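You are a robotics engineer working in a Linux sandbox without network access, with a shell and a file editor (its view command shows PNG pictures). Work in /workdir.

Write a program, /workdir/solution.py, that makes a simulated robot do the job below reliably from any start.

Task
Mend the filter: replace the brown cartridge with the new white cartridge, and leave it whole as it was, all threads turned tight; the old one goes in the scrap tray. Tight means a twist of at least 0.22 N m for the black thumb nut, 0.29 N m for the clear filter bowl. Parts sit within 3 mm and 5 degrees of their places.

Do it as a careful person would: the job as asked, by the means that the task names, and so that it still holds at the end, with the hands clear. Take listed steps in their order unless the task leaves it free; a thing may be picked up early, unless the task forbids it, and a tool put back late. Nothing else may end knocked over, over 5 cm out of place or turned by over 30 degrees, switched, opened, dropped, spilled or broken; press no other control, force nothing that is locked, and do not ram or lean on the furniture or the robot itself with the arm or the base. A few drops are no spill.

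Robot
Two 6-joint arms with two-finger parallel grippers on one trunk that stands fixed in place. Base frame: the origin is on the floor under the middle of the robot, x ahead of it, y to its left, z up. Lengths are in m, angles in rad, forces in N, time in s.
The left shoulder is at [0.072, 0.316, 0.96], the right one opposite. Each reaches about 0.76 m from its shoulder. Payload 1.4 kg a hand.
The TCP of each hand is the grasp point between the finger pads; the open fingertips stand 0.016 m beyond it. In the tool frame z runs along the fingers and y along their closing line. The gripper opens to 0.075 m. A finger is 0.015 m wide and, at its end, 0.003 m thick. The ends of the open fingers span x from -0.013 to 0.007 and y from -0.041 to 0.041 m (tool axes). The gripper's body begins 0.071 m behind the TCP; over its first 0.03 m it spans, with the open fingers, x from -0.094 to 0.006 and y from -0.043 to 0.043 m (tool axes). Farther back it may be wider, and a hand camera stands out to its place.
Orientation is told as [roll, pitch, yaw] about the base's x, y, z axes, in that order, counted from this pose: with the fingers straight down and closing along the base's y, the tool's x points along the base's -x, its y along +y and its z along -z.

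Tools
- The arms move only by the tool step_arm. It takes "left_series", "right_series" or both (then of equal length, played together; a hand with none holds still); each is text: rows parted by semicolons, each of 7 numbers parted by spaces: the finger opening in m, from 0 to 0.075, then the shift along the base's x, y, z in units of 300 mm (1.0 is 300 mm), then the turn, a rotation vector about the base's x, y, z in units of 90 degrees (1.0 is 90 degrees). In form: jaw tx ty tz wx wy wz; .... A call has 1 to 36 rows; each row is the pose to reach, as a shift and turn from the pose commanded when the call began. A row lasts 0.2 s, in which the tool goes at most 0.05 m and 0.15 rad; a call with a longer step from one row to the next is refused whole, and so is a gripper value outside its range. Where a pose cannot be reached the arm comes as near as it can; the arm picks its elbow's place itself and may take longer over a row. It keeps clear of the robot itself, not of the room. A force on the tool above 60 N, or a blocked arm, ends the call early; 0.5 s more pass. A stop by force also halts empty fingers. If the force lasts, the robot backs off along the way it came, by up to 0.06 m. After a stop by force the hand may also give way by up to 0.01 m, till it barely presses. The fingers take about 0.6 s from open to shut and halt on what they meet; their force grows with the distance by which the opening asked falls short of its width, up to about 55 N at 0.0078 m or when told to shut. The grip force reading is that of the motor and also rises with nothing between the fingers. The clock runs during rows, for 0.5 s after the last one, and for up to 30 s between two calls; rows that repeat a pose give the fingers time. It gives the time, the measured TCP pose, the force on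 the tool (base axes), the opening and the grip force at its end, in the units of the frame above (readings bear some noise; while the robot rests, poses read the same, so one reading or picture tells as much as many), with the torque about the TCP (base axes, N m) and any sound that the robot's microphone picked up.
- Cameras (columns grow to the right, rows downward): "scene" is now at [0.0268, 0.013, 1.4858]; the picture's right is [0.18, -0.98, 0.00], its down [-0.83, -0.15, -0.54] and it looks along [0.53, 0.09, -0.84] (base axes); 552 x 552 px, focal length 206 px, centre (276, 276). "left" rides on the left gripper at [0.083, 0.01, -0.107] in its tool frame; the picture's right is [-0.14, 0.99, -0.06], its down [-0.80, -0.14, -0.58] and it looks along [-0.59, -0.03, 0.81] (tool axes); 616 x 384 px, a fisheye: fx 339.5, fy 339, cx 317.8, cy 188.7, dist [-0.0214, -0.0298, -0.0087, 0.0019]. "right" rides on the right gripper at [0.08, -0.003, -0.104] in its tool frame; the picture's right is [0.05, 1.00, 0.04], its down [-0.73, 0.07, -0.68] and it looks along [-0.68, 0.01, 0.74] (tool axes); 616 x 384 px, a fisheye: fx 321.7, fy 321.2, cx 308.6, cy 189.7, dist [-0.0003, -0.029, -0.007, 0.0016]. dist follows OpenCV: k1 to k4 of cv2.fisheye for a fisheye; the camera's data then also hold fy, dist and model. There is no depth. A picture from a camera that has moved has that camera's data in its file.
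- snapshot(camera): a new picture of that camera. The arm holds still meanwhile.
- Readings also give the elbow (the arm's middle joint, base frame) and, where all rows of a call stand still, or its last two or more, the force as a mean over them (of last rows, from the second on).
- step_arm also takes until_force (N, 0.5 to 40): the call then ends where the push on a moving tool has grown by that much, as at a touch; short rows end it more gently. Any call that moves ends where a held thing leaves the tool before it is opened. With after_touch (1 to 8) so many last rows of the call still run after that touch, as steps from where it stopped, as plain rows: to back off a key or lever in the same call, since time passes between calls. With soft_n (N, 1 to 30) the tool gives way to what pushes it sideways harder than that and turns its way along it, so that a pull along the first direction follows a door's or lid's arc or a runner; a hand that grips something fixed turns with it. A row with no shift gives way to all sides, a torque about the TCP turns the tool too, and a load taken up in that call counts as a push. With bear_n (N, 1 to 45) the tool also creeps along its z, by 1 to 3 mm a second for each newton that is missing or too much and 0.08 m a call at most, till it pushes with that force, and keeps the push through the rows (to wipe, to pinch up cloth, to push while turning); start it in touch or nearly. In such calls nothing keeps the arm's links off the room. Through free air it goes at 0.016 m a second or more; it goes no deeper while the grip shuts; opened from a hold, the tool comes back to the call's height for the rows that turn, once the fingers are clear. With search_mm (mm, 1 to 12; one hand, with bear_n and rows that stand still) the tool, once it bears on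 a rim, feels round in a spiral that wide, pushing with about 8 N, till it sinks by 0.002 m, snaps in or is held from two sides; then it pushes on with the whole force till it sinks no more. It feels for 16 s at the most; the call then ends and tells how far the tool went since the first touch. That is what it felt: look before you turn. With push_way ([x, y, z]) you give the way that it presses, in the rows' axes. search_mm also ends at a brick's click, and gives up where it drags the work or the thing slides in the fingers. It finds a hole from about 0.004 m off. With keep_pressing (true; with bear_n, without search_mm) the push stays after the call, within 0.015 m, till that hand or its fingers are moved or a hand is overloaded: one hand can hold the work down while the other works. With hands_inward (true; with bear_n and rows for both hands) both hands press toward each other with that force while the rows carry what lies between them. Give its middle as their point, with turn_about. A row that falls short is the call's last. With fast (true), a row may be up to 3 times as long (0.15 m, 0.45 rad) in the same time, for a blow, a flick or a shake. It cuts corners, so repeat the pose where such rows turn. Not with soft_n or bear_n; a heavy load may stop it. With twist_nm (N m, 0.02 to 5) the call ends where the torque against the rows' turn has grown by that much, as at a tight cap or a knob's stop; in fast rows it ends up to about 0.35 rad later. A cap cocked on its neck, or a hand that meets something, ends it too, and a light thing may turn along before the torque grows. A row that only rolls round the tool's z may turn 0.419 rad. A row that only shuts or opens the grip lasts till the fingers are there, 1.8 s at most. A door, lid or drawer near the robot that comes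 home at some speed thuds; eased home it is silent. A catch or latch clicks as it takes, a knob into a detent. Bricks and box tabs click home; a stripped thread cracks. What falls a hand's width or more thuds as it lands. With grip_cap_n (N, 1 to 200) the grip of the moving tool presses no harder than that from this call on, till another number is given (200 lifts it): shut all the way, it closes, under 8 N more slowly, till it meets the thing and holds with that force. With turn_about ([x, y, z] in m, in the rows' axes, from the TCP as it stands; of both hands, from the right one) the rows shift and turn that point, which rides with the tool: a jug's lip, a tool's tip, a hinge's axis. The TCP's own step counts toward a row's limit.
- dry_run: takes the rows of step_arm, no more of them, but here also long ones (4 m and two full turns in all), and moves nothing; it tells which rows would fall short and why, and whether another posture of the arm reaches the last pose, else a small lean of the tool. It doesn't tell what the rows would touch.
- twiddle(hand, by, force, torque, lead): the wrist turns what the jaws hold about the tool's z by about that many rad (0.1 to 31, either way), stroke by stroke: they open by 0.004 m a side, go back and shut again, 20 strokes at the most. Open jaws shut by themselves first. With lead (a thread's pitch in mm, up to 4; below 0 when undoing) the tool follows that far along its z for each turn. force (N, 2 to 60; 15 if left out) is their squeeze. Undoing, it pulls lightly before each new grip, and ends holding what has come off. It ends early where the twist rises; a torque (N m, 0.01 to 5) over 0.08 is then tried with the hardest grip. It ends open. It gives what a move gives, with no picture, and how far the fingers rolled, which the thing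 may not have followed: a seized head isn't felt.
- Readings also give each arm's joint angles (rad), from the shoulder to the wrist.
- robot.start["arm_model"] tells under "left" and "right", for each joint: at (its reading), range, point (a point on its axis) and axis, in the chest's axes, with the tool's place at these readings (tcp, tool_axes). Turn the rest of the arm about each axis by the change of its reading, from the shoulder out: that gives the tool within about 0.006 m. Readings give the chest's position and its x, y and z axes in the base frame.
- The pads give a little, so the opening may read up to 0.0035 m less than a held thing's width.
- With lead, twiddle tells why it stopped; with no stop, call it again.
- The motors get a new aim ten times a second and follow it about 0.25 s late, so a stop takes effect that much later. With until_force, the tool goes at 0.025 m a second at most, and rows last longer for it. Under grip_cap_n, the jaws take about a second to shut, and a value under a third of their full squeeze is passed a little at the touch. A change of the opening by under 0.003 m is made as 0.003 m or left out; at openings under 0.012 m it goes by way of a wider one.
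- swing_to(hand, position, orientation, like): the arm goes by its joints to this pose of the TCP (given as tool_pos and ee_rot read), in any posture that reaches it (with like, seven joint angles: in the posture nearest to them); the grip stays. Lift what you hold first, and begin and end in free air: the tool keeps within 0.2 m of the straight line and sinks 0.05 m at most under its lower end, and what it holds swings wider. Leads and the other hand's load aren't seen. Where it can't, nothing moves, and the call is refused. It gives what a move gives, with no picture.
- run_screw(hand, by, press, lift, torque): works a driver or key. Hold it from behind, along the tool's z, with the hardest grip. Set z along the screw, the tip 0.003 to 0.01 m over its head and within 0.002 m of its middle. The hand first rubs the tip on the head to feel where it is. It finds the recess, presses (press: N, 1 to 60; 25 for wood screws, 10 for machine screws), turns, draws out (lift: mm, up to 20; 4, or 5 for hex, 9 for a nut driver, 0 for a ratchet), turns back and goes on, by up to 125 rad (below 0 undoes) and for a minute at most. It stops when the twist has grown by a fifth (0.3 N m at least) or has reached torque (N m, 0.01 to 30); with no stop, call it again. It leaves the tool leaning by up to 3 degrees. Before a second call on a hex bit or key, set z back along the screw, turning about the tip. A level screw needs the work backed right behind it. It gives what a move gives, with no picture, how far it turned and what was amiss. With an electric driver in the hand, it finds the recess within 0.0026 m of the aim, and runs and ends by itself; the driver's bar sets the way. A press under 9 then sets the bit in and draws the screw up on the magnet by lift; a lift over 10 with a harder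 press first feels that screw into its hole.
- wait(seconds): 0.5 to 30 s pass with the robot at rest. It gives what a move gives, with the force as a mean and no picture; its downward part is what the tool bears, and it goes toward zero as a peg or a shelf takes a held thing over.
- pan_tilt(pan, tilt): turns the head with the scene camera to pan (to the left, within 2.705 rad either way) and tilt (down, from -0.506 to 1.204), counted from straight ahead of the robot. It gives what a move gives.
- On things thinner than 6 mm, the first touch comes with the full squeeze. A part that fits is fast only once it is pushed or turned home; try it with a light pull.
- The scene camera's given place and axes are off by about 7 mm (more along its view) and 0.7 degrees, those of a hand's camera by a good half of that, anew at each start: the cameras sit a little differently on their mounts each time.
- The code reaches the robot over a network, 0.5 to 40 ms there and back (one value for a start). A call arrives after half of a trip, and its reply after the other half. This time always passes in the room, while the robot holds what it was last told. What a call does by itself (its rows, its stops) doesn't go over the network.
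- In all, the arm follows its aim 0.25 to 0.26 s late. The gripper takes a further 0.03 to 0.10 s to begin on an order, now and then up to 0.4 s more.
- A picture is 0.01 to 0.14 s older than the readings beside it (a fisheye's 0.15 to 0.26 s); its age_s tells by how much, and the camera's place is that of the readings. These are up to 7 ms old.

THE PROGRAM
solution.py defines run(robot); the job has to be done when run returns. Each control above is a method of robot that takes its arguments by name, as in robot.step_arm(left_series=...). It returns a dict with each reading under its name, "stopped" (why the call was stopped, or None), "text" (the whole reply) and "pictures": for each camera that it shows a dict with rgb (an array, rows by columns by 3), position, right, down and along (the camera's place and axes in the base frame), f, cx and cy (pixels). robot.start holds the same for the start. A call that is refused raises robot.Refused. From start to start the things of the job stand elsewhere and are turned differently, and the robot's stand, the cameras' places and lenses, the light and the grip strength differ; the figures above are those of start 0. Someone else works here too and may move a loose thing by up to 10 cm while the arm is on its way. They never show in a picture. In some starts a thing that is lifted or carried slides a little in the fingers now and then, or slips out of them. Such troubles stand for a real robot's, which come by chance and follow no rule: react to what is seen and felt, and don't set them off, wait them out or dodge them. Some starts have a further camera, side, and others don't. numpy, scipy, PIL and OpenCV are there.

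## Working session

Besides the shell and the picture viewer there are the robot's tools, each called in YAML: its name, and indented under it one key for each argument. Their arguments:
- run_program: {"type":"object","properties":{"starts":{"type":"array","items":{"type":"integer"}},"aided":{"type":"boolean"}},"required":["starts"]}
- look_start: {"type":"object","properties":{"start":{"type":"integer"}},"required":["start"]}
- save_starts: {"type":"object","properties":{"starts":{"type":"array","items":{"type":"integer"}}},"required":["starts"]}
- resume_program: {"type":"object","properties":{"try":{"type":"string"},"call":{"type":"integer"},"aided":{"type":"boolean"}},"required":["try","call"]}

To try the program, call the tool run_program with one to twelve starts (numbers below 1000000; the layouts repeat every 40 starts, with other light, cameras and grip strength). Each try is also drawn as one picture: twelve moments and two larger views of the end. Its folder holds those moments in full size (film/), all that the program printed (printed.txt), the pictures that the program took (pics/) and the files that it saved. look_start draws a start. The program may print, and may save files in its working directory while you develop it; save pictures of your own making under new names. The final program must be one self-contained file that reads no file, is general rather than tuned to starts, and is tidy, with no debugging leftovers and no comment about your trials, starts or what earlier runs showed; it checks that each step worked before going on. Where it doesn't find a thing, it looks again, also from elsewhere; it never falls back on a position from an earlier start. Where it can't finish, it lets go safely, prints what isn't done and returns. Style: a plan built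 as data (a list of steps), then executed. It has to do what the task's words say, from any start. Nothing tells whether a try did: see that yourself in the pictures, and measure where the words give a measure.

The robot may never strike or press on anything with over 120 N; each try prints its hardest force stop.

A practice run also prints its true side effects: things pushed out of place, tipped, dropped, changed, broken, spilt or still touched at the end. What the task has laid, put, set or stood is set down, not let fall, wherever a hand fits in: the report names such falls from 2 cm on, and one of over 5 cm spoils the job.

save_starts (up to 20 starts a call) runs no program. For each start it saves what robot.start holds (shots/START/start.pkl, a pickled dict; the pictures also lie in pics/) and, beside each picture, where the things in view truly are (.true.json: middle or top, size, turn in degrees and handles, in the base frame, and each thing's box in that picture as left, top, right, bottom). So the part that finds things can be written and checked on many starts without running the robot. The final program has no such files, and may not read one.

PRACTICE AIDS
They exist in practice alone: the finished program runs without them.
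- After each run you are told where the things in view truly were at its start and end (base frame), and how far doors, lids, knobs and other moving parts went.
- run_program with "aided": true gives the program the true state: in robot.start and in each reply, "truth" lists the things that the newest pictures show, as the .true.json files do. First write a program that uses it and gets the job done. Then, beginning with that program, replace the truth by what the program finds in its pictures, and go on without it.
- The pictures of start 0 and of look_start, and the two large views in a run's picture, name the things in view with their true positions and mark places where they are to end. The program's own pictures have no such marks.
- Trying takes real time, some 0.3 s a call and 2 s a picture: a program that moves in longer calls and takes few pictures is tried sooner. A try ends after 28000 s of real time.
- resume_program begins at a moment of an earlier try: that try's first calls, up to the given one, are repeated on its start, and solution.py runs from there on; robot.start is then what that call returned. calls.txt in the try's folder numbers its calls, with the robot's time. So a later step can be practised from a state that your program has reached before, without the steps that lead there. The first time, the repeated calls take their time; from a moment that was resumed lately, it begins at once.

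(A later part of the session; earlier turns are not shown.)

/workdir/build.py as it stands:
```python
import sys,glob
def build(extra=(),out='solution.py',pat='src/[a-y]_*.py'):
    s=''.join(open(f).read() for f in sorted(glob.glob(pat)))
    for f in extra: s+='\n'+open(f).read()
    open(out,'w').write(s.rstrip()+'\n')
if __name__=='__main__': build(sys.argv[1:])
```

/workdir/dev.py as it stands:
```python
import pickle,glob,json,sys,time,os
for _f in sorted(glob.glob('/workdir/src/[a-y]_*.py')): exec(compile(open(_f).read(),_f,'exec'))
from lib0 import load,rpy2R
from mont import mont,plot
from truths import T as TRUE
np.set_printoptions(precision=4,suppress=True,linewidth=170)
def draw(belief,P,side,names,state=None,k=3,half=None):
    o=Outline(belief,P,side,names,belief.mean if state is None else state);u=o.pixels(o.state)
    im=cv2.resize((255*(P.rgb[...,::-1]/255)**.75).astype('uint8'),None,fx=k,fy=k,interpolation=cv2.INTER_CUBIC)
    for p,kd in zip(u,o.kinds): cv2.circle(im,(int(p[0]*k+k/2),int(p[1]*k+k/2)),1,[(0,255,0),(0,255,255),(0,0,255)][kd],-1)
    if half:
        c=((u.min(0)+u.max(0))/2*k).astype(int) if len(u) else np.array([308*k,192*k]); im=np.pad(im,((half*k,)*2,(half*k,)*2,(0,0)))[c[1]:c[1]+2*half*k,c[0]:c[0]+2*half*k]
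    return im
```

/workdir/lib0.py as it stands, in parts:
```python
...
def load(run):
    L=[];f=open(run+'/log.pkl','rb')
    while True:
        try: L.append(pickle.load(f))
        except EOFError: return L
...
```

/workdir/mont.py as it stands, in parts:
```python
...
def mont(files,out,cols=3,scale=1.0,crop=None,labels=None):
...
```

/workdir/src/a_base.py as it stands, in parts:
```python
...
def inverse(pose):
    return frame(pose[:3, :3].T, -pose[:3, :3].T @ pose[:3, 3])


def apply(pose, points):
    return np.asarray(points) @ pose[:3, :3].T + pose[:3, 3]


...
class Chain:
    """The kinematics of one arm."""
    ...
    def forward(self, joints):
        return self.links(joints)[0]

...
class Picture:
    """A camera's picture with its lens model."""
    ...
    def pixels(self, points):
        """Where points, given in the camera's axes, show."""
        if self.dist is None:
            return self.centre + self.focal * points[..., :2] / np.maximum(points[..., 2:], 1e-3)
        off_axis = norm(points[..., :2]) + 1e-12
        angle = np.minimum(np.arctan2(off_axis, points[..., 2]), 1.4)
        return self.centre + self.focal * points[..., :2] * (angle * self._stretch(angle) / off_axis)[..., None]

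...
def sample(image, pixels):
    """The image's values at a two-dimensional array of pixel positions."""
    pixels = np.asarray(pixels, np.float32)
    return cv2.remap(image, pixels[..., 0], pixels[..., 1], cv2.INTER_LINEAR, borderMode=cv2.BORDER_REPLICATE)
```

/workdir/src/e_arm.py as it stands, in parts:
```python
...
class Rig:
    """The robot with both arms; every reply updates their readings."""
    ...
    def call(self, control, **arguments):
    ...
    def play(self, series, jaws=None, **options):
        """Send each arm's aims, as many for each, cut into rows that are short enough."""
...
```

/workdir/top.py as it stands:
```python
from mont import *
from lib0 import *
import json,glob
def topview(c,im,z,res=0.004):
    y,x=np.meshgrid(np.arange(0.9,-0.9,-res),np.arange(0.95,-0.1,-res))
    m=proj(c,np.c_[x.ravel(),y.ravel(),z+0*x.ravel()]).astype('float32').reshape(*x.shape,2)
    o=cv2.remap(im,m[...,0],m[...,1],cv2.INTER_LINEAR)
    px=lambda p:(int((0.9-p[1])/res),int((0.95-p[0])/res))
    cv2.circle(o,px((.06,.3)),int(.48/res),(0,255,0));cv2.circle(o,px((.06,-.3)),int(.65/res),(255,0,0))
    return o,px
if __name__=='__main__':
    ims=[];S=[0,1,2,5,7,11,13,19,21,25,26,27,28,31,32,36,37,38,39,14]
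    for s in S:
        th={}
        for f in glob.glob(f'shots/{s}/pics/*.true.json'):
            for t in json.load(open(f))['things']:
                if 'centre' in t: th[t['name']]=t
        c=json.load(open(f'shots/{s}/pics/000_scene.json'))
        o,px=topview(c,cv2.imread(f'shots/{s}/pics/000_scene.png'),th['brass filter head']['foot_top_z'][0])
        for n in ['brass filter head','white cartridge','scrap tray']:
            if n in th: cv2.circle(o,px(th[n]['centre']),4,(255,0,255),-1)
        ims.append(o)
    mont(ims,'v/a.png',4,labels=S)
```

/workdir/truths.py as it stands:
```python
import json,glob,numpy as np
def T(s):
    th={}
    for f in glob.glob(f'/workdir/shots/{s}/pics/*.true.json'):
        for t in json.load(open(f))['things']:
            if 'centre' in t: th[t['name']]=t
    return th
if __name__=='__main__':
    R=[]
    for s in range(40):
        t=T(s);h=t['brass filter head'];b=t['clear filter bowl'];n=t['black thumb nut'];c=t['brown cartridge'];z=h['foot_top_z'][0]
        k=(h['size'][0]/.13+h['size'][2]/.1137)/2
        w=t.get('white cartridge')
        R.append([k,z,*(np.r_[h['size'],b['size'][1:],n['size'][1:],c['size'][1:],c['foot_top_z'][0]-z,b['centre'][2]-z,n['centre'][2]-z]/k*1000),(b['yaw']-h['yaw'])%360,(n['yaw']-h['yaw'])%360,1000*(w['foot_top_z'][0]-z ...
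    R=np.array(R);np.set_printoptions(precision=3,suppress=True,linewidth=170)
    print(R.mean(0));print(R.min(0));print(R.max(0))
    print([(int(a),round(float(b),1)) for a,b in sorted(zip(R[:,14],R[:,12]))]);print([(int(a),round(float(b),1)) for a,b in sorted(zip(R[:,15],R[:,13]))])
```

```bash
cd /workdir; cat runs/019*/out.txt | sed 's/| bowl.*//; s/  */ /g'
```

```text
0 523.9 9.5 F [-10.6, 2.6, -0.1] T [-0.1, -0.08, 0.11] gap 0.0267 lag [ 8. 20. -23. 6. 4. -15.] L [-0.6 0.5 -1.6 -3.8 0.9 5.1] R [-0.2 -0.2 -0.2 -1.3 4.6 -4.2]
look 320 left head 0.58 409 [-2.2166 0.2957 -0.2068]
 #320 t=524 head [0.395, 0.255, 0.789] y-70 t0 | nut [0.396, 0.254, 0.849] y177 t0 
[0. 0. 0.1092 0. 0. 0. ]
1 528.9 10.0 F [-6.7, 2.8, 0.2] T [-0.17, -0.06, 0.1] gap 0.0267 lag [ 8. 20. -19. -9. 4. -15.] L [-3. 0.9 -0.1 -2.2 12.2 5.6] R [ 0.1 0.1 0.1 0.3 0.4 -0.1]
2 534.1 10.3 F [-8.7, 3.3, 1.1] T [-0.14, -0.11, 0.12] gap 0.0267 lag [ 7. 19. -20. -2. 3. -14.] L [-1.9 0.6 -1.1 -1.6 7.9 3.6] R [-0. -0. -0. -0. -0. 0.]
3 538.6 8.9 F [-10.1, 3.1, -0.5] T [-0.23, -0.09, 0.11] gap 0.0267 lag [ 8. 18. -22. -2. 5. -13.] L [-2.5 0.9 -1.6 -2.7 10.3 3.6] R [ 0. 0. -0. 0.8 -0.5 0.2]
4 543.6 9.2 F [-8.2, 1.7, 0.4] T [0.01, -0.13, 0.11] gap 0.0264 lag [ 5. 17. -18. -7. -2. -20.] L [-2.3 0.6 -0.9 3. 10.8 7.5] R [ 0.1 0.1 0.1 0.6 -0.7 -0.4]
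5 548.9 10.0 F [-7.6, 2.7, -0.2] T [-0.18, -0.09, 0.09] gap 0.0261 lag [ 8. 19. -20. -0. 5. -13.] L [-1.2 0.5 -1. -3.7 5.4 3.6] R [ 0. -0.2 -0.1 -0.7 4.1 -3.9]
6 554.1 9.6 F [-8.5, 2.1, -0.2] T [-0.11, -0.1, 0.13] gap 0.0267 lag [ 7. 17. -19. -2. 2. -17.] L [-1.6 0.6 -1.3 -1.3 7.8 6.5] R [ 0.2 0.2 0.2 1.9 -1. -1. ]
look 327 left head 0.58 410 [-0.7253 0.1808 -0.1074]
 #327 t=554 head [0.396, 0.255, 0.789] y-71 t0 | nut [0.396, 0.255, 0.847] y-35 t0 
[0. 0. 0.1067 0. 0. 0. ]
7 559.5 10.0 F [-9.7, 2.5, -0.5] T [-0.16, -0.13, 0.11] gap 0.0267 lag [ 6. 20. -18. -4. 1. -19.] L [-1.5 0.4 -0.2 -0.6 6. 7.6] R [ 0.1 0.1 0.1 0.5 -0.9 0.8]
8 564.6 10.3 F [-8.8, 1.1, 0.0] T [-0.08, -0.15, 0.07] gap 0.0267 lag [ 7. 18. -19. -5. 2. -18.] L [-2.3 0.8 -0.9 -0.6 10.1 7.5] R [-0. -0. 0. -1.2 -0.2 0.6]
9 569.6 9.8 F [-7.5, 1.6, -0.8] T [0.0, -0.08, 0.16] gap 0.0264 lag [ 7. 21. -24. -1. 0. -16.] L [-2.7 0.9 -1.1 0.4 7.8 5.5] R [-0.1 0. -0. -0.3 -0.6 1.4]
10 574.5 10.1 F [-8.4, 3.4, -0.3] T [-0.1, -0.07, 0.07] gap 0.0261 lag [ 8. 21. -21. -3. 5. -13.] L [-2. 1. -0.3 -3.3 6.8 3.6] R [-0.1 -0.2 -0.2 -1. 1.1 -0.2]
11 579.7 9.3 F [-9.0, 2.2, 0.2] T [-0.15, -0.15, 0.08] gap 0.0267 lag [ 7. 18. -18. -7. 4. -17.] L [-2.2 0.4 -0.7 -2.1 10.5 6.5] R [ 0.1 -0. 0. 0.6 -0.6 -0.6]
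12 584.4 8.9 F [-10.1, 2.1, -0.5] T [-0.12, -0.1, 0.1] gap 0.0267 lag [ 6. 18. -19. -6. 4. -15.] L [-2.4 0.4 -0.8 -2.3 10.6 3.5] R [ 0.1 0.1 0.1 0.3 0.4 -0.1]
look 334 left head 0.56 405 [-0.7 -0.3817 -0.0799]
 #334 t=584 head [0.396, 0.254, 0.789] y-71 t0 | nut [0.396, 0.254, 0.845] y111 t0 
[0. 0. 0.1043 0. 0. 0. ]
13 589.6 9.5 F [-8.1, 1.3, 0.4] T [-0.05, -0.1, 0.06] gap 0.0267 lag [ 7. 16. -19. -8. 1. -16.] L [-3.1 1. -1.3 0.8 14.6 5.5] R [ 0.1 -0. -0. 1.3 -1.2 -0.2]
14 594.6 9.3 F [-10.3, 2.6, -0.2] T [-0.15, -0.09, 0.11] gap 0.0264 lag [ 5. 17. -17. -9. -2. -20.] L [-2.5 0.4 -0.5 3. 11.9 7.5] R [ 0.1 0.1 0.1 -0.7 0.4 0. ]
15 599.7 9.9 F [-7.9, 2.8, -0.1] T [-0.29, -0.08, 0.09] gap 0.0264 lag [ 7. 17. -17. -3. 4. -16.] L [-1.3 0.4 -0.8 -2.4 7.2 5.5] R [-0.2 -0.1 -0.2 -0.2 -0.5 1. ]
16 604.9 9.8 F [-9.1, 2.3, 0.0] T [-0.02, -0.1, 0.14] gap 0.0267 lag [ 7. 19. -20. -2. 4. -16.] L [-1.8 0.3 -0.9 -2.4 7.1 5.5] R [ 0.1 -0. 0. -0.5 0.5 -0.5]
17 609.6 9.9 F [-9.9, 4.0, -0.6] T [-0.2, -0.2, 0.12] gap 0.0270 lag [ 8. 19. -23. -1. 6. -15.] L [-2.6 0.6 -1.7 -3.9 9.6 5.5] R [-0.1 0.1 0. 0.6 0.1 0.2]
18 614.6 10.1 F [-8.8, 2.8, -0.3] T [-0.18, -0.1, 0.12] gap 0.0267 lag [ 7. 22. -22. -5. 2. -16.] L [-2.8 0.9 -0.3 -0.7 8.7 5.5] R [ 0.1 0. 0.1 -0.1 0.6 -0.4]
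look 341 left head 0.57 410 [ 0.8219 -0.4897 0.0536]
 #341 t=615 head [0.396, 0.254, 0.789] y-71 t0 | nut [0.396, 0.254, 0.843] y-109 t0 
[0. 0. 0.103 0. 0. 0. ]
19 620.0 12.5 F [-9.7, 2.3, 0.5] T [-0.23, -0.07, 0.1] gap 0.0261 lag [ 8. 15. -16. -3. 4. -13.] L [-1. 0.7 -1.4 -2.2 8.4 3.6] R [-0. -0.2 -0.2 0.4 0.4 -1.1]
look 343 left head 0.58 409 [-1.018 -0.3075 -0.0397]
 #343 t=620 head [0.397, 0.254, 0.789] y-71 t0 | nut [0.398, 0.254, 0.843] y153 t0 
[0. 0. 0.1033 0. 0. 0. ]
20 625.4 12.5 F [-9.0, 2.8, -0.7] T [-0.2, -0.06, 0.14] gap 0.0264 lag [ 8. 18. -22. -2. 3. -15.] L [-2.3 1.1 -1.6 -1.6 9.7 5.6] R [ 0.2 0.1 0.2 0.1 0. -0.9]
look 345 left head 0.58 411 [ 0.3068 -0.1732 0.0504]
 #345 t=625 head [0.397, 0.254, 0.789] y-71 t0 | nut [0.397, 0.254, 0.842] y57 t0 
[0. 0. 0.1032 0. 0. 0. ]
21 630.7 11.5 F [-9.6, 3.1, -0.6] T [-0.17, -0.13, 0.11] gap 0.0270 lag [ 10. 24. -24. -3. 3. -12.] L [-2.9 1.7 -0.3 -2.1 7.9 4.6] R [ 0. 0.1 0. 0.2 0.4 -0.1]
look 347 left head 0.58 410 [0.3358 0.3224 0.0164]
 #347 t=631 head [0.396, 0.254, 0.789] y-71 t0 | nut [0.397, 0.254, 0.842] y-39 t0 
[0. 0. 0.1027 0. 0. 0. ]
22 635.9 10.8 F [-9.2, 2.4, 0.4] T [-0.13, -0.11, 0.36] gap 0.0264 lag [ 8. 18. -17. -4. -3. -42.] L [-1.3 0.6 -0.7 3.2 6.2 33.4] R [ 2.3 -0.9 -0.2 -1.3 -0.5 -18. ]
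look 349 left head 0.56 395 [-4.8071 -0.2294 -0.1365]
 #349 t=636 head [0.402, 0.253, 0.789] y-72 t0 | nut [0.402, 0.253, 0.842] y-89 t0 
[0. 0. 0.103 0. 0. 0. ]
saved s9 349
0 F [-7.7, -2.3, -0.8] T [0.08, -0.22, 0.57] gap 0.0264 lag [ -6. 22. -19. 11. -1. -64.] L [ 1.9 0. -0.2 0.3 -1.2 -9.9] R [ 0.1 0. 0. 0.6 0.8 -1.4] []
1 F [-6.8, -2.4, -0.5] T [0.05, 0.01, 0.76] gap 0.0264 lag [ -1. 23. -21. 12. 3. -78.] L [ 2.2 -0.3 -0.1 -2.2 -1.9 -54.8] R [ 0.2 0.1 0.1 2. 2.7 -4.7] []
2 F [-6.9, -2.4, -0.7] T [0.07, 0.05, 0.77] gap 0.0264 lag [ 0. 23. -21. 13. 4. -85.] L [ 2.7 -0.4 -0.2 -2.9 -3.2 -107.7] R [ 0.7 -0. 0.2 2.7 3.8 -9.9] []
 #356 t=646 head [0.404, 0.254, 0.789] y-73 t0 | nut [0.404, 0.254, 0.842] y-95 t0 
3 F [-8.6, -1.1, -0.6] T [-0.12, 0.04, 0.8] gap 0.0264 lag [ 4. 21. -17. 11. 11. -95.] L [ 3.5 -0.9 0. -1. -3.1 -159.1] R [ 1.1 -0. 0.3 4.5 6.5 -16.1] []
4 F [-7.5, -1.4, 0.3] T [-0.06, -0.02, 0.86] gap 0.0264 lag [ 1. 22. -19. 13. 3. -102.] L [ 3.7 -0.8 0.1 -2.5 -4.8 -210.3] R [ 1.3 0. 0.4 5.6 7.9 -18.6] []
5 F [-6.8, -1.6, -0.3] T [-0.16, 0.1, 0.94] gap 0.0264 lag [ 9. 19. -15. 13. 13. -100.] L [ 4.5 -0.2 -0.2 -2.2 -5. -270.4] R [ 1.9 -0. 0.5 7.6 10.9 -27. ] []
 #360 t=650 head [0.407, 0.254, 0.789] y-75 t0 | nut [0.407, 0.255, 0.842] y-104 t0 
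6 F [-7.5, -1.7, 0.1] T [-0.15, -0.07, 0.98] gap 0.0264 lag [ 10. 21. -18. 16. 14. -108.] L [ 4.4 0.3 -0.1 -2.2 -7.1 -319.8] R [ 2. -0. 0.6 8.3 11.8 -28.7] []
7 F [-7.3, 0.0, 0.0] T [-0.07, 0.05, 1.04] gap 0.0264 lag [ 13. 22. -19. 19. 17. -115.] L [ 5. 0.6 -0.2 -4.1 -9.6 -370. ] R [ 2.3 0.1 0.7 10.7 15.1 -34.4] []
8 F [-6.5, 0.5, -0.4] T [-0.21, -0.24, 1.16] gap 0.0264 lag [ 15. 24. -22. 23. 16. -120.] L [ 5. 1. -0.1 -3. -12.1 -423. ] R [ 2.4 0.2 0.9 12.1 15.5 -36. ] []
 #364 t=653 head [0.409, 0.255, 0.789] y-76 t1 | nut [0.409, 0.255, 0.842] y-112 t1 
9 F [-8.1, -0.5, -0.1] T [-0.12, -0.22, 1.14] gap 0.0264 lag [ 16. 19. -14. 15. 17. -118.] L [ 5.4 1.2 -0. -4. -8.6 -484.1] R [ 2.4 0.2 0.9 12.1 15.5 -36. ] []
10 F [-5.6, 0.0, -0.5] T [-0.16, 0.09, 1.01] gap 0.0264 lag [ 16. 21. -17. 18. 18. -115.] L [ 4.8 0.9 -0. -4.1 -10.6 -547.4] R [ 2.5 0.2 0.9 12.1 15.5 -36. ] []
11 F [-8.3, 0.2, -0.3] T [-0.12, -0.35, 0.96] gap 0.0261 lag [ 13. 23. -19. 21. 9. -105.] L [ 4.5 1.3 0. 4.7 -11.9 -620.4] R [ 2.4 0.3 1. 12.4 15.8 -35.7] []
 #368 t=656 head [0.409, 0.255, 0.789] y-77 t1 | nut [0.409, 0.256, 0.842] y-115 t1 
12 F [-7.5, 0.6, 0.0] T [-0.01, 0.1, 0.96] gap 0.0258 lag [ 13. 23. -18. 19. 0. -103.] L [ 4.4 1.2 0.2 3.4 -12.6 -681.4] R [ 2.4 0.3 1. 12.4 15.7 -35.7] []
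13 F [-8.8, 1.9, -0.2] T [-0.05, -0.16, 1.08] gap 0.0255 lag [ 17. 23. -18. 19. 2. -115.] L [ 4.4 1.7 0.3 1.8 -12.7 -726.3] R [ 2.4 0.3 1. 12.4 15.7 -35.7] []
14 F [-8.7, 1.3, -0.1] T [-0.04, -0.24, 1.2] gap 0.0255 lag [ 18. 26. -21. 21. 1. -129.] L [ 4.4 1.6 0.3 3.9 -13.9 -771.6] R [ 2.4 0.3 1. 12.8 16.2 -36.5] []
 #372 t=660 head [0.409, 0.255, 0.789] y-77 t1 | nut [0.409, 0.256, 0.842] y-117 t1 
15 F [-8.5, 1.5, 0.3] T [-0.26, -0.13, 1.24] gap 0.0255 lag [ 19. 22. -17. 20. 2. -134.] L [ 5.1 1.7 0.2 3. -14. -824.6] R [ 2.5 0.3 1. 12.8 16.2 -36.5] []
16 F [-7.4, 1.8, -0.3] T [-0.29, -0.19, 1.31] gap 0.0258 lag [ 21. 22. -15. 21. 3. -141.] L [ 5.9 1.7 0.3 3.4 -16. -876.7] R [ 2.7 0.1 1. 12.8 16.1 -37. ] []
17 F [-7.1, 0.5, 0.8] T [-0.14, -0.08, 1.4] gap 0.0258 lag [ 22. 25. -20. 26. 4. -145.] L [ 5. 2. 0.2 3.6 -17. -930.9] R [ 2.7 0.1 1. 12.9 16.1 -37. ] []
 #376 t=663 head [0.411, 0.254, 0.789] y-77 t1 | nut [0.411, 0.255, 0.842] y-124 t1 
18 F [-7.6, 1.7, -0.1] T [-0.28, -0.07, 1.43] gap 0.0258 lag [ 24. 25. -19. 26. 12. -150.] L [ 5.4 2.3 0.3 5.6 -18.7 -984. ] R [ 2.9 0.4 1.3 14.4 15. -37. ] []
19 F [-8.8, 0.8, 0.0] T [-0.08, -0.21, 1.43] gap 0.0258 lag [ 24. 21. -13. 24. 5. -153.] L [ 6.6 1.6 0.2 4.3 -20.8 -1040.8] R [ 3.4 0.1 1.3 14.4 14.9 -37.9] []
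20 F [-2.5, 2.0, 2.4] T [-0.23, -0.03, 1.55] gap 0.0258 lag [ 26. 23. -1. 29. 14. -162.] L [ 5.6 2.2 0.1 5.8 -20.3 -1090. ] R [ 3.4 0.1 1.3 14.4 14.9 -37.9] []
 #380 t=666 head [0.413, 0.254, 0.789] y-78 t1 | nut [0.412, 0.254, 0.842] y-131 t1 
21 F [-7.6, 1.8, -0.6] T [-0.44, -0.22, 1.5] gap 0.0261 lag [ 25. 24. -17. 30. 12. -160.] L [ 5.7 2.3 0.3 8.5 -21.7 -1153. ] R [ 3.4 0.1 1.3 14.4 14.9 -37.9] []
real time 316.42712783813477 cpu 3.937383074
```

```bash
cd /workdir
cat > t3.py <<'E'
from dev import *
Q=np.array([0,-.7,1.7,.57,1.57,0]);o=[]
for s in range(40):
    st=pickle.load(open(f'shots/{s}/start.pkl','rb'))
    for side in('left','right'):
        C=Chain(st,side);P=np.array([C.forward(C.at+(Q-C.at)*f)[:3,3] for f in np.linspace(0,1,20)])
        o.append([*C.at,P[:,0].max(),abs(P[:,1]).max(),abs(P[:,1]).max()-max(.3,abs(P[0,1])),P[:,2].min(),*st['head pan, tilt']])
o=np.array(o);print(o.min(0),o.max(0),sep='\n');print(C.forward(Q))
E
python t3.py
cat > e2.py <<'E'
def main(robot):
    rig=Rig(robot);Q=np.array([0,-.7,1.7,.57,1.57,0])
    rig.play({a:list(np.linspace(a.joints,Q,15)[1:])+[Q]*2 for a in (rig.left,rig.right)})
    for t in (.7,1.05):
        rig.call('pan_tilt',pan=0,tilt=t);rig.call('wait',seconds=.5);robot.snapshot(camera='scene')
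E
python build.py devlib.py e2.py
```

```text
[-1.0329 -0.1587  1.0025  1.0348  1.5567 -1.0226  0.3472  0.2996 -0.0004  0.8838 -0.613   0.819 ]
[0.9301 0.6123 1.9597 1.5216 1.5853 0.9126 0.4355 0.5438 0.     1.0312 0.572  1.182 ]
[[ 0.0007 -0.0007  1.      0.324 ]
 [ 0.0001  1.      0.0007 -0.2997]
 [-1.      0.0001  0.0007  1.3012]
 [ 0.      0.      0.      1.    ]]
```

run_program:
  starts: [0,1,5,7,13,19,21,27,28,31,36,37]
  aided: true

```text
start 0: the program ran to its end; ended at 8 s after 7 calls; force stops 0; side effects: none; picture: runs/020_start0/film.png
truly, at the start (base frame, m): brass filter head middle [0.416, 0.303, 0.798], turned -51.0 degrees; white cartridge middle [0.545, -0.204, 0.779], turned 4.0 degrees; black thumb nut middle [0.416, 0.303, 0.853], turned 0.0 degrees; clear filter bowl middle [0.416, 0.303, 0.824], turned -51.0 degrees; brown cartridge middle [0.416, 0.303, 0.815], turned -51.0 degrees; scrap tray top [0.473, 0.138, 0.744], turned 73.0 degrees; scrap tray middle [0.473, 0.138, 0.752], turned 73.0 degrees; hall door middle [-0.225, 0.616, 1.005], turned to 0.0 degrees (shut 0.0, open 100.0)
truly, at the end (base frame, m): brass filter head middle [0.416, 0.303, 0.798], turned -51.0 degrees; white cartridge middle [0.545, -0.204, 0.779], turned 4.0 degrees; black thumb nut middle [0.416, 0.303, 0.853], turned 0.0 degrees; clear filter bowl middle [0.416, 0.303, 0.824], turned -51.0 degrees; brown cartridge middle [0.416, 0.303, 0.815], turned -51.0 degrees; scrap tray top [0.473, 0.138, 0.744], turned 73.0 degrees
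truly, parts that move: hall door turns from 0 (shut) to 100 (open) degrees: 0 at the start, 0 to 0 on the way, 0 at the end

start 1: the program ran to its end; ended at 8 s after 7 calls; force stops 0; side effects: none; picture: runs/020_start1/film.png
truly, at the start (base frame, m): brass filter head middle [0.449, 0.446, 0.791], turned -134.0 degrees; white cartridge middle [0.578, -0.141, 0.772], turned -168.0 degrees; black thumb nut middle [0.449, 0.446, 0.843], turned -134.0 degrees; clear filter bowl middle [0.449, 0.446, 0.818], turned 126.0 degrees; brown cartridge middle [0.449, 0.446, 0.808], turned -134.0 degrees; scrap tray top [0.524, 0.19, 0.739], turned -71.0 degrees; scrap tray middle [0.524, 0.19, 0.747], turned -71.0 degrees
truly, at the end (base frame, m): brass filter head middle [0.449, 0.446, 0.791], turned -134.0 degrees; white cartridge middle [0.578, -0.141, 0.772], turned -168.0 degrees; black thumb nut middle [0.449, 0.446, 0.843], turned -134.0 degrees; clear filter bowl middle [0.449, 0.446, 0.818], turned 126.0 degrees; brown cartridge middle [0.449, 0.446, 0.808], turned -134.0 degrees; scrap tray top [0.524, 0.19, 0.739], turned -71.0 degrees

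start 5: the program ran to its end; ended at 8 s after 7 calls; force stops 0; side effects: none; picture: runs/020_start5/film.png
truly, at the start (base frame, m): brass filter head middle [0.483, 0.111, 0.803], turned -86.0 degrees; white cartridge middle [0.277, -0.363, 0.783], turned 13.0 degrees; black thumb nut middle [0.483, 0.111, 0.86], turned -113.0 degrees; clear filter bowl middle [0.483, 0.111, 0.831], turned 150.0 degrees; brown cartridge middle [0.483, 0.111, 0.82], turned -86.0 degrees; scrap tray top [0.439, -0.124, 0.749], turned 127.0 degrees; scrap tray middle [0.439, -0.124, 0.757], turned 127.0 degrees; hall door middle [0.293, 0.747, 1.009], turned to 0.0 degrees (shut 0.0, open 100.0); filter parts tray middle [0.309, -0.375, 0.751], turned -131.0 degrees; filter leaflet middle [0.713, -0.202, 0.88], turned -129.0 degrees
truly, at the end (base frame, m): brass filter head middle [0.483, 0.111, 0.803], turned -86.0 degrees; white cartridge middle [0.277, -0.363, 0.783], turned 13.0 degrees; black thumb nut middle [0.483, 0.111, 0.86], turned -113.0 degrees; clear filter bowl middle [0.483, 0.111, 0.831], turned 150.0 degrees; brown cartridge middle [0.483, 0.111, 0.82], turned -86.0 degrees; scrap tray top [0.439, -0.124, 0.749], turned 127.0 degrees; short yellow arm middle [0.353, -0.683, 1.472], turned -129.0 degrees
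truly, parts that move: hall door turns from 0 (shut) to 100 (open) degrees: 0 at the start, 0 to 0 on the way, 0 at the end

start 7: the program ran to its end; ended at 9 s after 7 calls; force stops 0; side effects: none; picture: runs/020_start7/film.png
truly, at the start (base frame, m): brass filter head middle [0.401, -0.007, 0.798], turned -117.0 degrees; white cartridge middle [0.125, -0.516, 0.779], turned -82.0 degrees; black thumb nut middle [0.401, -0.007, 0.853], turned -17.0 degrees; clear filter bowl middle [0.401, -0.007, 0.825], turned 67.0 degrees; brown cartridge middle [0.401, -0.007, 0.815], turned -117.0 degrees; scrap tray top [0.311, -0.16, 0.745], turned -98.0 degrees; scrap tray middle [0.311, -0.16, 0.754], turned -98.0 degrees; filter parts tray middle [0.236, -0.496, 0.748], turned -122.0 degrees; filter leaflet middle [0.627, -0.265, 0.877], turned -120.0 degrees
truly, at the end (base frame, m): brass filter head middle [0.401, -0.007, 0.798], turned -117.0 degrees; white cartridge middle [0.125, -0.516, 0.779], turned -82.0 degrees; black thumb nut middle [0.401, -0.007, 0.853], turned -17.0 degrees; clear filter bowl middle [0.401, -0.007, 0.825], turned 67.0 degrees; brown cartridge middle [0.401, -0.007, 0.815], turned -117.0 degrees; scrap tray top [0.311, -0.16, 0.745], turned -98.0 degrees; grey spacer middle [0.411, -0.663, 1.45], turned -123.0 degrees; white tree stand middle [0.733, -0.335, 1.518], turned -123.0 degrees

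start 13: the program ran to its end; ended at 8 s after 7 calls; force stops 0; side effects: none; picture: runs/020_start13/film.png
truly, at the start (base frame, m): brass filter head middle [0.365, 0.255, 0.791], turned -91.0 degrees; white cartridge middle [0.456, -0.282, 0.771], turned 114.0 degrees; black thumb nut middle [0.365, 0.255, 0.847], turned 73.0 degrees; clear filter bowl middle [0.365, 0.255, 0.818], turned 75.0 degrees; brown cartridge middle [0.365, 0.255, 0.808], turned -91.0 degrees; scrap tray top [0.409, 0.07, 0.736], turned -88.0 degrees; scrap tray middle [0.409, 0.07, 0.743], turned -88.0 degrees; filter leaflet middle [0.646, 0.198, 0.862], turned -86.0 degrees; filter parts tray middle [0.543, -0.202, 0.739], turned -107.0 degrees
truly, at the end (base frame, m): brass filter head middle [0.365, 0.255, 0.791], turned -91.0 degrees; white cartridge middle [0.456, -0.282, 0.771], turned 114.0 degrees; black thumb nut middle [0.365, 0.255, 0.847], turned 73.0 degrees; clear filter bowl middle [0.365, 0.255, 0.818], turned 75.0 degrees; brown cartridge middle [0.365, 0.255, 0.808], turned -91.0 degrees; scrap tray top [0.409, 0.07, 0.736], turned -88.0 degrees; grey spacer middle [0.735, 0.353, 1.439], turned -87.0 degrees

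start 19: the program ran to its end; ended at 8 s after 7 calls; force stops 0; side effects: none; picture: runs/020_start19/film.png
truly, at the start (base frame, m): brass filter head middle [0.472, 0.206, 0.795], turned -173.0 degrees; white cartridge middle [0.561, -0.275, 0.775], turned 13.0 degrees; black thumb nut middle [0.472, 0.206, 0.85], turned -2.0 degrees; clear filter bowl middle [0.472, 0.206, 0.823], turned 13.0 degrees; brown cartridge middle [0.472, 0.206, 0.812], turned -173.0 degrees; scrap tray top [0.502, 0.024, 0.741], turned -105.0 degrees; scrap tray middle [0.502, 0.024, 0.749], turned -105.0 degrees
truly, at the end (base frame, m): brass filter head middle [0.472, 0.206, 0.795], turned -173.0 degrees; white cartridge middle [0.561, -0.275, 0.775], turned 13.0 degrees; black thumb nut middle [0.472, 0.206, 0.85], turned -2.0 degrees; clear filter bowl middle [0.472, 0.206, 0.823], turned 13.0 degrees; brown cartridge middle [0.472, 0.206, 0.812], turned -173.0 degrees; scrap tray top [0.502, 0.024, 0.741], turned -105.0 degrees

start 21: the program ran to its end; ended at 8 s after 7 calls; force stops 0; side effects: none; picture: runs/020_start21/film.png
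truly, at the start (base frame, m): brass filter head middle [0.433, 0.367, 0.794], turned -25.0 degrees; white cartridge middle [0.521, -0.101, 0.775], turned -9.0 degrees; black thumb nut middle [0.433, 0.367, 0.847], turned 175.0 degrees; clear filter bowl middle [0.433, 0.367, 0.82], turned 33.0 degrees; brown cartridge middle [0.433, 0.367, 0.81], turned -25.0 degrees; scrap tray top [0.483, 0.228, 0.742], turned -65.0 degrees; scrap tray middle [0.483, 0.228, 0.751], turned -65.0 degrees; filter parts tray middle [0.579, -0.017, 0.745], turned -86.0 degrees
truly, at the end (base frame, m): brass filter head middle [0.433, 0.367, 0.794], turned -25.0 degrees; white cartridge middle [0.521, -0.101, 0.775], turned -9.0 degrees; black thumb nut middle [0.433, 0.367, 0.847], turned 175.0 degrees; clear filter bowl middle [0.433, 0.367, 0.82], turned 33.0 degrees; brown cartridge middle [0.433, 0.367, 0.81], turned -25.0 degrees; scrap tray top [0.483, 0.228, 0.742], turned -65.0 degrees

start 27: the program ran to its end; ended at 8 s after 7 calls; force stops 0; side effects: none; picture: runs/020_start27/film.png
truly, at the start (base frame, m): brass filter head middle [0.38, 0.413, 0.802], turned -120.0 degrees; white cartridge middle [0.461, -0.148, 0.785], turned -146.0 degrees; black thumb nut middle [0.38, 0.413, 0.853], turned -120.0 degrees; clear filter bowl middle [0.38, 0.413, 0.827], turned -120.0 degrees; brown cartridge middle [0.38, 0.413, 0.818], turned -120.0 degrees; scrap tray top [0.392, 0.206, 0.752], turned -108.0 degrees; filter parts tray middle [0.529, -0.137, 0.755], turned -87.0 degrees; scrap tray middle [0.392, 0.206, 0.761], turned -108.0 degrees; filter leaflet middle [0.678, 0.317, 0.883], turned -96.0 degrees
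truly, at the end (base frame, m): brass filter head middle [0.38, 0.413, 0.802], turned -120.0 degrees; white cartridge middle [0.461, -0.148, 0.785], turned -146.0 degrees; black thumb nut middle [0.38, 0.413, 0.853], turned -120.0 degrees; clear filter bowl middle [0.38, 0.413, 0.827], turned -120.0 degrees; brown cartridge middle [0.38, 0.413, 0.818], turned -120.0 degrees; scrap tray top [0.392, 0.206, 0.752], turned -108.0 degrees

start 28: the program ran to its end; ended at 8 s after 7 calls; force stops 0; side effects: none; picture: runs/020_start28/film.png
truly, at the start (base frame, m): brass filter head middle [0.452, 0.388, 0.788], turned -35.0 degrees; white cartridge middle [0.397, -0.268, 0.77], turned 119.0 degrees; black thumb nut middle [0.452, 0.388, 0.839], turned 113.0 degrees; clear filter bowl middle [0.452, 0.388, 0.814], turned 145.0 degrees; brown cartridge middle [0.452, 0.388, 0.804], turned -35.0 degrees; scrap tray top [0.413, 0.102, 0.737], turned 47.0 degrees; scrap tray middle [0.413, 0.102, 0.744], turned 47.0 degrees; filter parts tray middle [0.471, -0.208, 0.74], turned -90.0 degrees; filter leaflet middle [0.702, 0.173, 0.862], turned -117.0 degrees
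truly, at the end (base frame, m): brass filter head middle [0.452, 0.388, 0.788], turned -35.0 degrees; white cartridge middle [0.397, -0.268, 0.77], turned 119.0 degrees; black thumb nut middle [0.452, 0.388, 0.839], turned 113.0 degrees; clear filter bowl middle [0.452, 0.388, 0.814], turned 145.0 degrees; brown cartridge middle [0.452, 0.388, 0.804], turned -35.0 degrees; scrap tray top [0.413, 0.102, 0.737], turned 47.0 degrees; grey spacer middle [0.679, -0.3, 1.443], turned -102.0 degrees; short yellow arm middle [0.649, -0.437, 1.459], turned -102.0 degrees

start 31: the program ran to its end; ended at 8 s after 7 calls; force stops 0; side effects: none; picture: runs/020_start31/film.png
truly, at the start (base frame, m): brass filter head middle [0.192, 0.509, 0.796], turned -95.0 degrees; white cartridge middle [0.504, -0.072, 0.778], turned 80.0 degrees; black thumb nut middle [0.192, 0.509, 0.848], turned 168.0 degrees; clear filter bowl middle [0.192, 0.509, 0.821], turned 28.0 degrees; brown cartridge middle [0.192, 0.509, 0.812], turned -95.0 degrees; scrap tray top [0.29, 0.254, 0.745], turned 72.0 degrees; scrap tray middle [0.29, 0.254, 0.754], turned 72.0 degrees; filter leaflet middle [0.561, 0.412, 0.879], turned -78.0 degrees; filter parts tray middle [0.528, -0.02, 0.749], turned -75.0 degrees
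truly, at the end (base frame, m): brass filter head middle [0.192, 0.509, 0.796], turned -95.0 degrees; white cartridge middle [0.504, -0.072, 0.778], turned 80.0 degrees; black thumb nut middle [0.192, 0.509, 0.848], turned 168.0 degrees; clear filter bowl middle [0.192, 0.509, 0.821], turned 28.0 degrees; brown cartridge middle [0.192, 0.509, 0.812], turned -95.0 degrees; scrap tray top [0.29, 0.254, 0.745], turned 72.0 degrees; grey spacer middle [0.604, 0.547, 1.449], turned -81.0 degrees; white tree stand middle [0.714, 0.409, 1.514], turned -81.0 degrees

start 36: the program ran to its end; ended at 9 s after 7 calls; force stops 0; side effects: none; picture: runs/020_start36/film.png
truly, at the start (base frame, m): brass filter head middle [0.423, 0.0, 0.796], turned -159.0 degrees; white cartridge middle [0.115, -0.53, 0.777], turned -88.0 degrees; black thumb nut middle [0.423, 0.0, 0.848], turned -159.0 degrees; clear filter bowl middle [0.423, 0.0, 0.822], turned -43.0 degrees; brown cartridge middle [0.423, 0.0, 0.812], turned -159.0 degrees; scrap tray top [0.263, -0.195, 0.743], turned -165.0 degrees; scrap tray middle [0.263, -0.195, 0.751], turned -165.0 degrees; hall door middle [0.291, 0.661, 1.004], turned to 0.0 degrees (shut 0.0, open 100.0); filter leaflet middle [0.568, -0.293, 0.868], turned -151.0 degrees; filter parts tray middle [0.191, -0.489, 0.746], turned -124.0 degrees
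truly, at the end (base frame, m): brass filter head middle [0.423, 0.0, 0.796], turned -159.0 degrees; white cartridge middle [0.115, -0.53, 0.777], turned -88.0 degrees; black thumb nut middle [0.423, 0.0, 0.848], turned -159.0 degrees; clear filter bowl middle [0.423, 0.0, 0.822], turned -43.0 degrees; brown cartridge middle [0.423, 0.0, 0.812], turned -159.0 degrees; scrap tray top [0.263, -0.195, 0.743], turned -165.0 degrees; white tree stand middle [0.68, -0.418, 1.511], turned -135.0 degrees
truly, parts that move: hall door turns from 0 (shut) to 100 (open) degrees: 0 at the start, 0 to 0 on the way, 0 at the end

start 37: the program ran to its end; ended at 8 s after 7 calls; force stops 0; side effects: none; picture: runs/020_start37/film.png
truly, at the start (base frame, m): brass filter head middle [0.483, 0.077, 0.787], turned -144.0 degrees; black thumb nut middle [0.483, 0.077, 0.839], turned 75.0 degrees; clear filter bowl middle [0.483, 0.077, 0.812], turned -144.0 degrees; brown cartridge middle [0.483, 0.077, 0.803], turned -144.0 degrees; scrap tray top [0.325, -0.161, 0.736], turned -91.0 degrees; scrap tray middle [0.325, -0.161, 0.745], turned -91.0 degrees; filter parts tray middle [0.247, -0.451, 0.739], turned -133.0 degrees; filter leaflet middle [0.623, -0.238, 0.865], turned -123.0 degrees
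truly, at the end (base frame, m): brass filter head middle [0.483, 0.077, 0.787], turned -144.0 degrees; white cartridge middle [0.106, -0.473, 0.769], turned -30.0 degrees; black thumb nut middle [0.483, 0.077, 0.839], turned 75.0 degrees; clear filter bowl middle [0.483, 0.077, 0.812], turned -144.0 degrees; brown cartridge middle [0.483, 0.077, 0.803], turned -144.0 degrees; scrap tray top [0.325, -0.161, 0.736], turned -91.0 degrees; grey spacer middle [0.418, -0.646, 1.441], turned -126.0 degrees
```

```bash
cd /workdir && python - <<'E'
from top import *
from truths import T
ims=[];S=[0, 1, 5, 7, 13, 19, 21, 27, 28, 31, 36, 37]
for s in S:
    f=sorted(glob.glob(f'runs/020_start{s}/pics/*scene.png'));c=[r['pictures']['scene'] for n,k,r in load(f'runs/020_start{s}') if n=='snapshot']
    ims.append(topview(c[0],cv2.imread(f[-2]),T(s)['brass filter head']['foot_top_z'][0])[0])
    if s in (0,36): ims.append(topview(c[1],cv2.imread(f[-1]),T(s)['brass filter head']['foot_top_z'][0])[0])
for s in (0,36): ims.append(cv2.resize(cv2.imread(sorted(glob.glob(f'runs/020_start{s}/pics/*scene.png'))[-2]),(263,263)))
mont(ims,'v/a.png',4)
E
```

```text
(no output)
```

View /workdir/v/a.png

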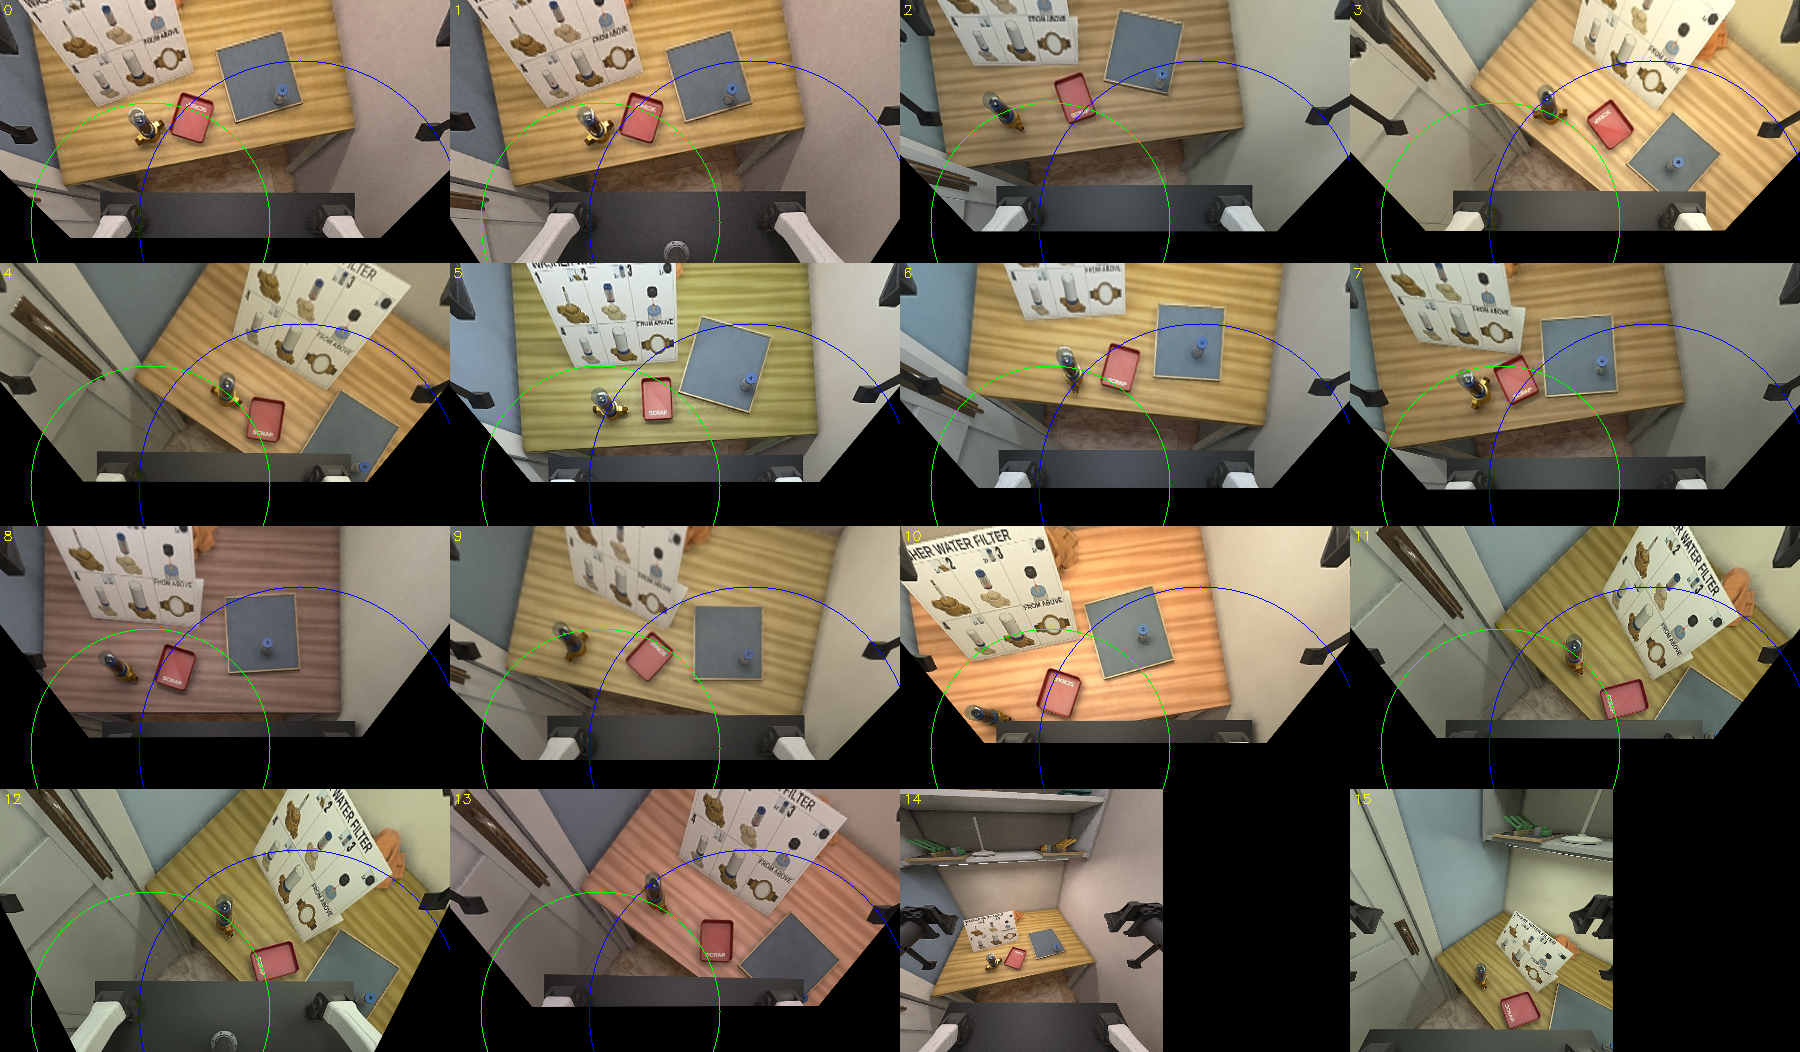

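```bash
cd /workdir && cat > scenes.py <<'E'
from dev import *
def scenes(pat='runs/020_*',which=-1):
    for r in sorted(glob.glob(pat),key=lambda r:int(r.split('start')[1])):
        f=[x for x in sorted(glob.glob(r+'/pics/*scene.png')) if not x.endswith('000_scene.png')];L=[x for n,k,x in load(r) if n=='snapshot' and 'scene' in x['pictures']]
        if not L: continue
        s=int(r.split('start')[1]);t=TRUE(s%40)
        if s%40==37: t['white cartridge']=dict(centre=[0.106,-0.473,0.769])
        yield s,Picture(dict(L[which]['pictures']['scene'],rgb=cv2.imread(f[which])[...,::-1])),t
E
cat > t3.py <<'E'
from scenes import *
ims=[]
y,x=np.meshgrid(np.arange(0.8,-0.8,-.004),np.arange(0.9,0.0,-.004))
for s,P,t in scenes():
    if s not in (1,13,27,31,37): continue
    u=P.pixels(apply(inverse(P.pose),np.dstack([x,y,0*x+.74])));T=np.log(cv2.GaussianBlur(sample(P.rgb,u),(0,0),1)+8)
    a=T[...,0]-T[...,1];b=T[...,2]-T[...,1];l=T.mean(2)
    for m,lo,hi in((a,-.3,1),(b,-1,.6),(l,3.5,5.6)): ims.append(cv2.applyColorMap(np.clip((m-lo)/(hi-lo)*255,0,255).astype('uint8'),cv2.COLORMAP_TURBO))
    ims.append(sample(P.rgb,u)[...,::-1].astype('uint8'))
mont(ims,'v/a.png',4)
E
python t3.py
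```

```text
(no output)
```

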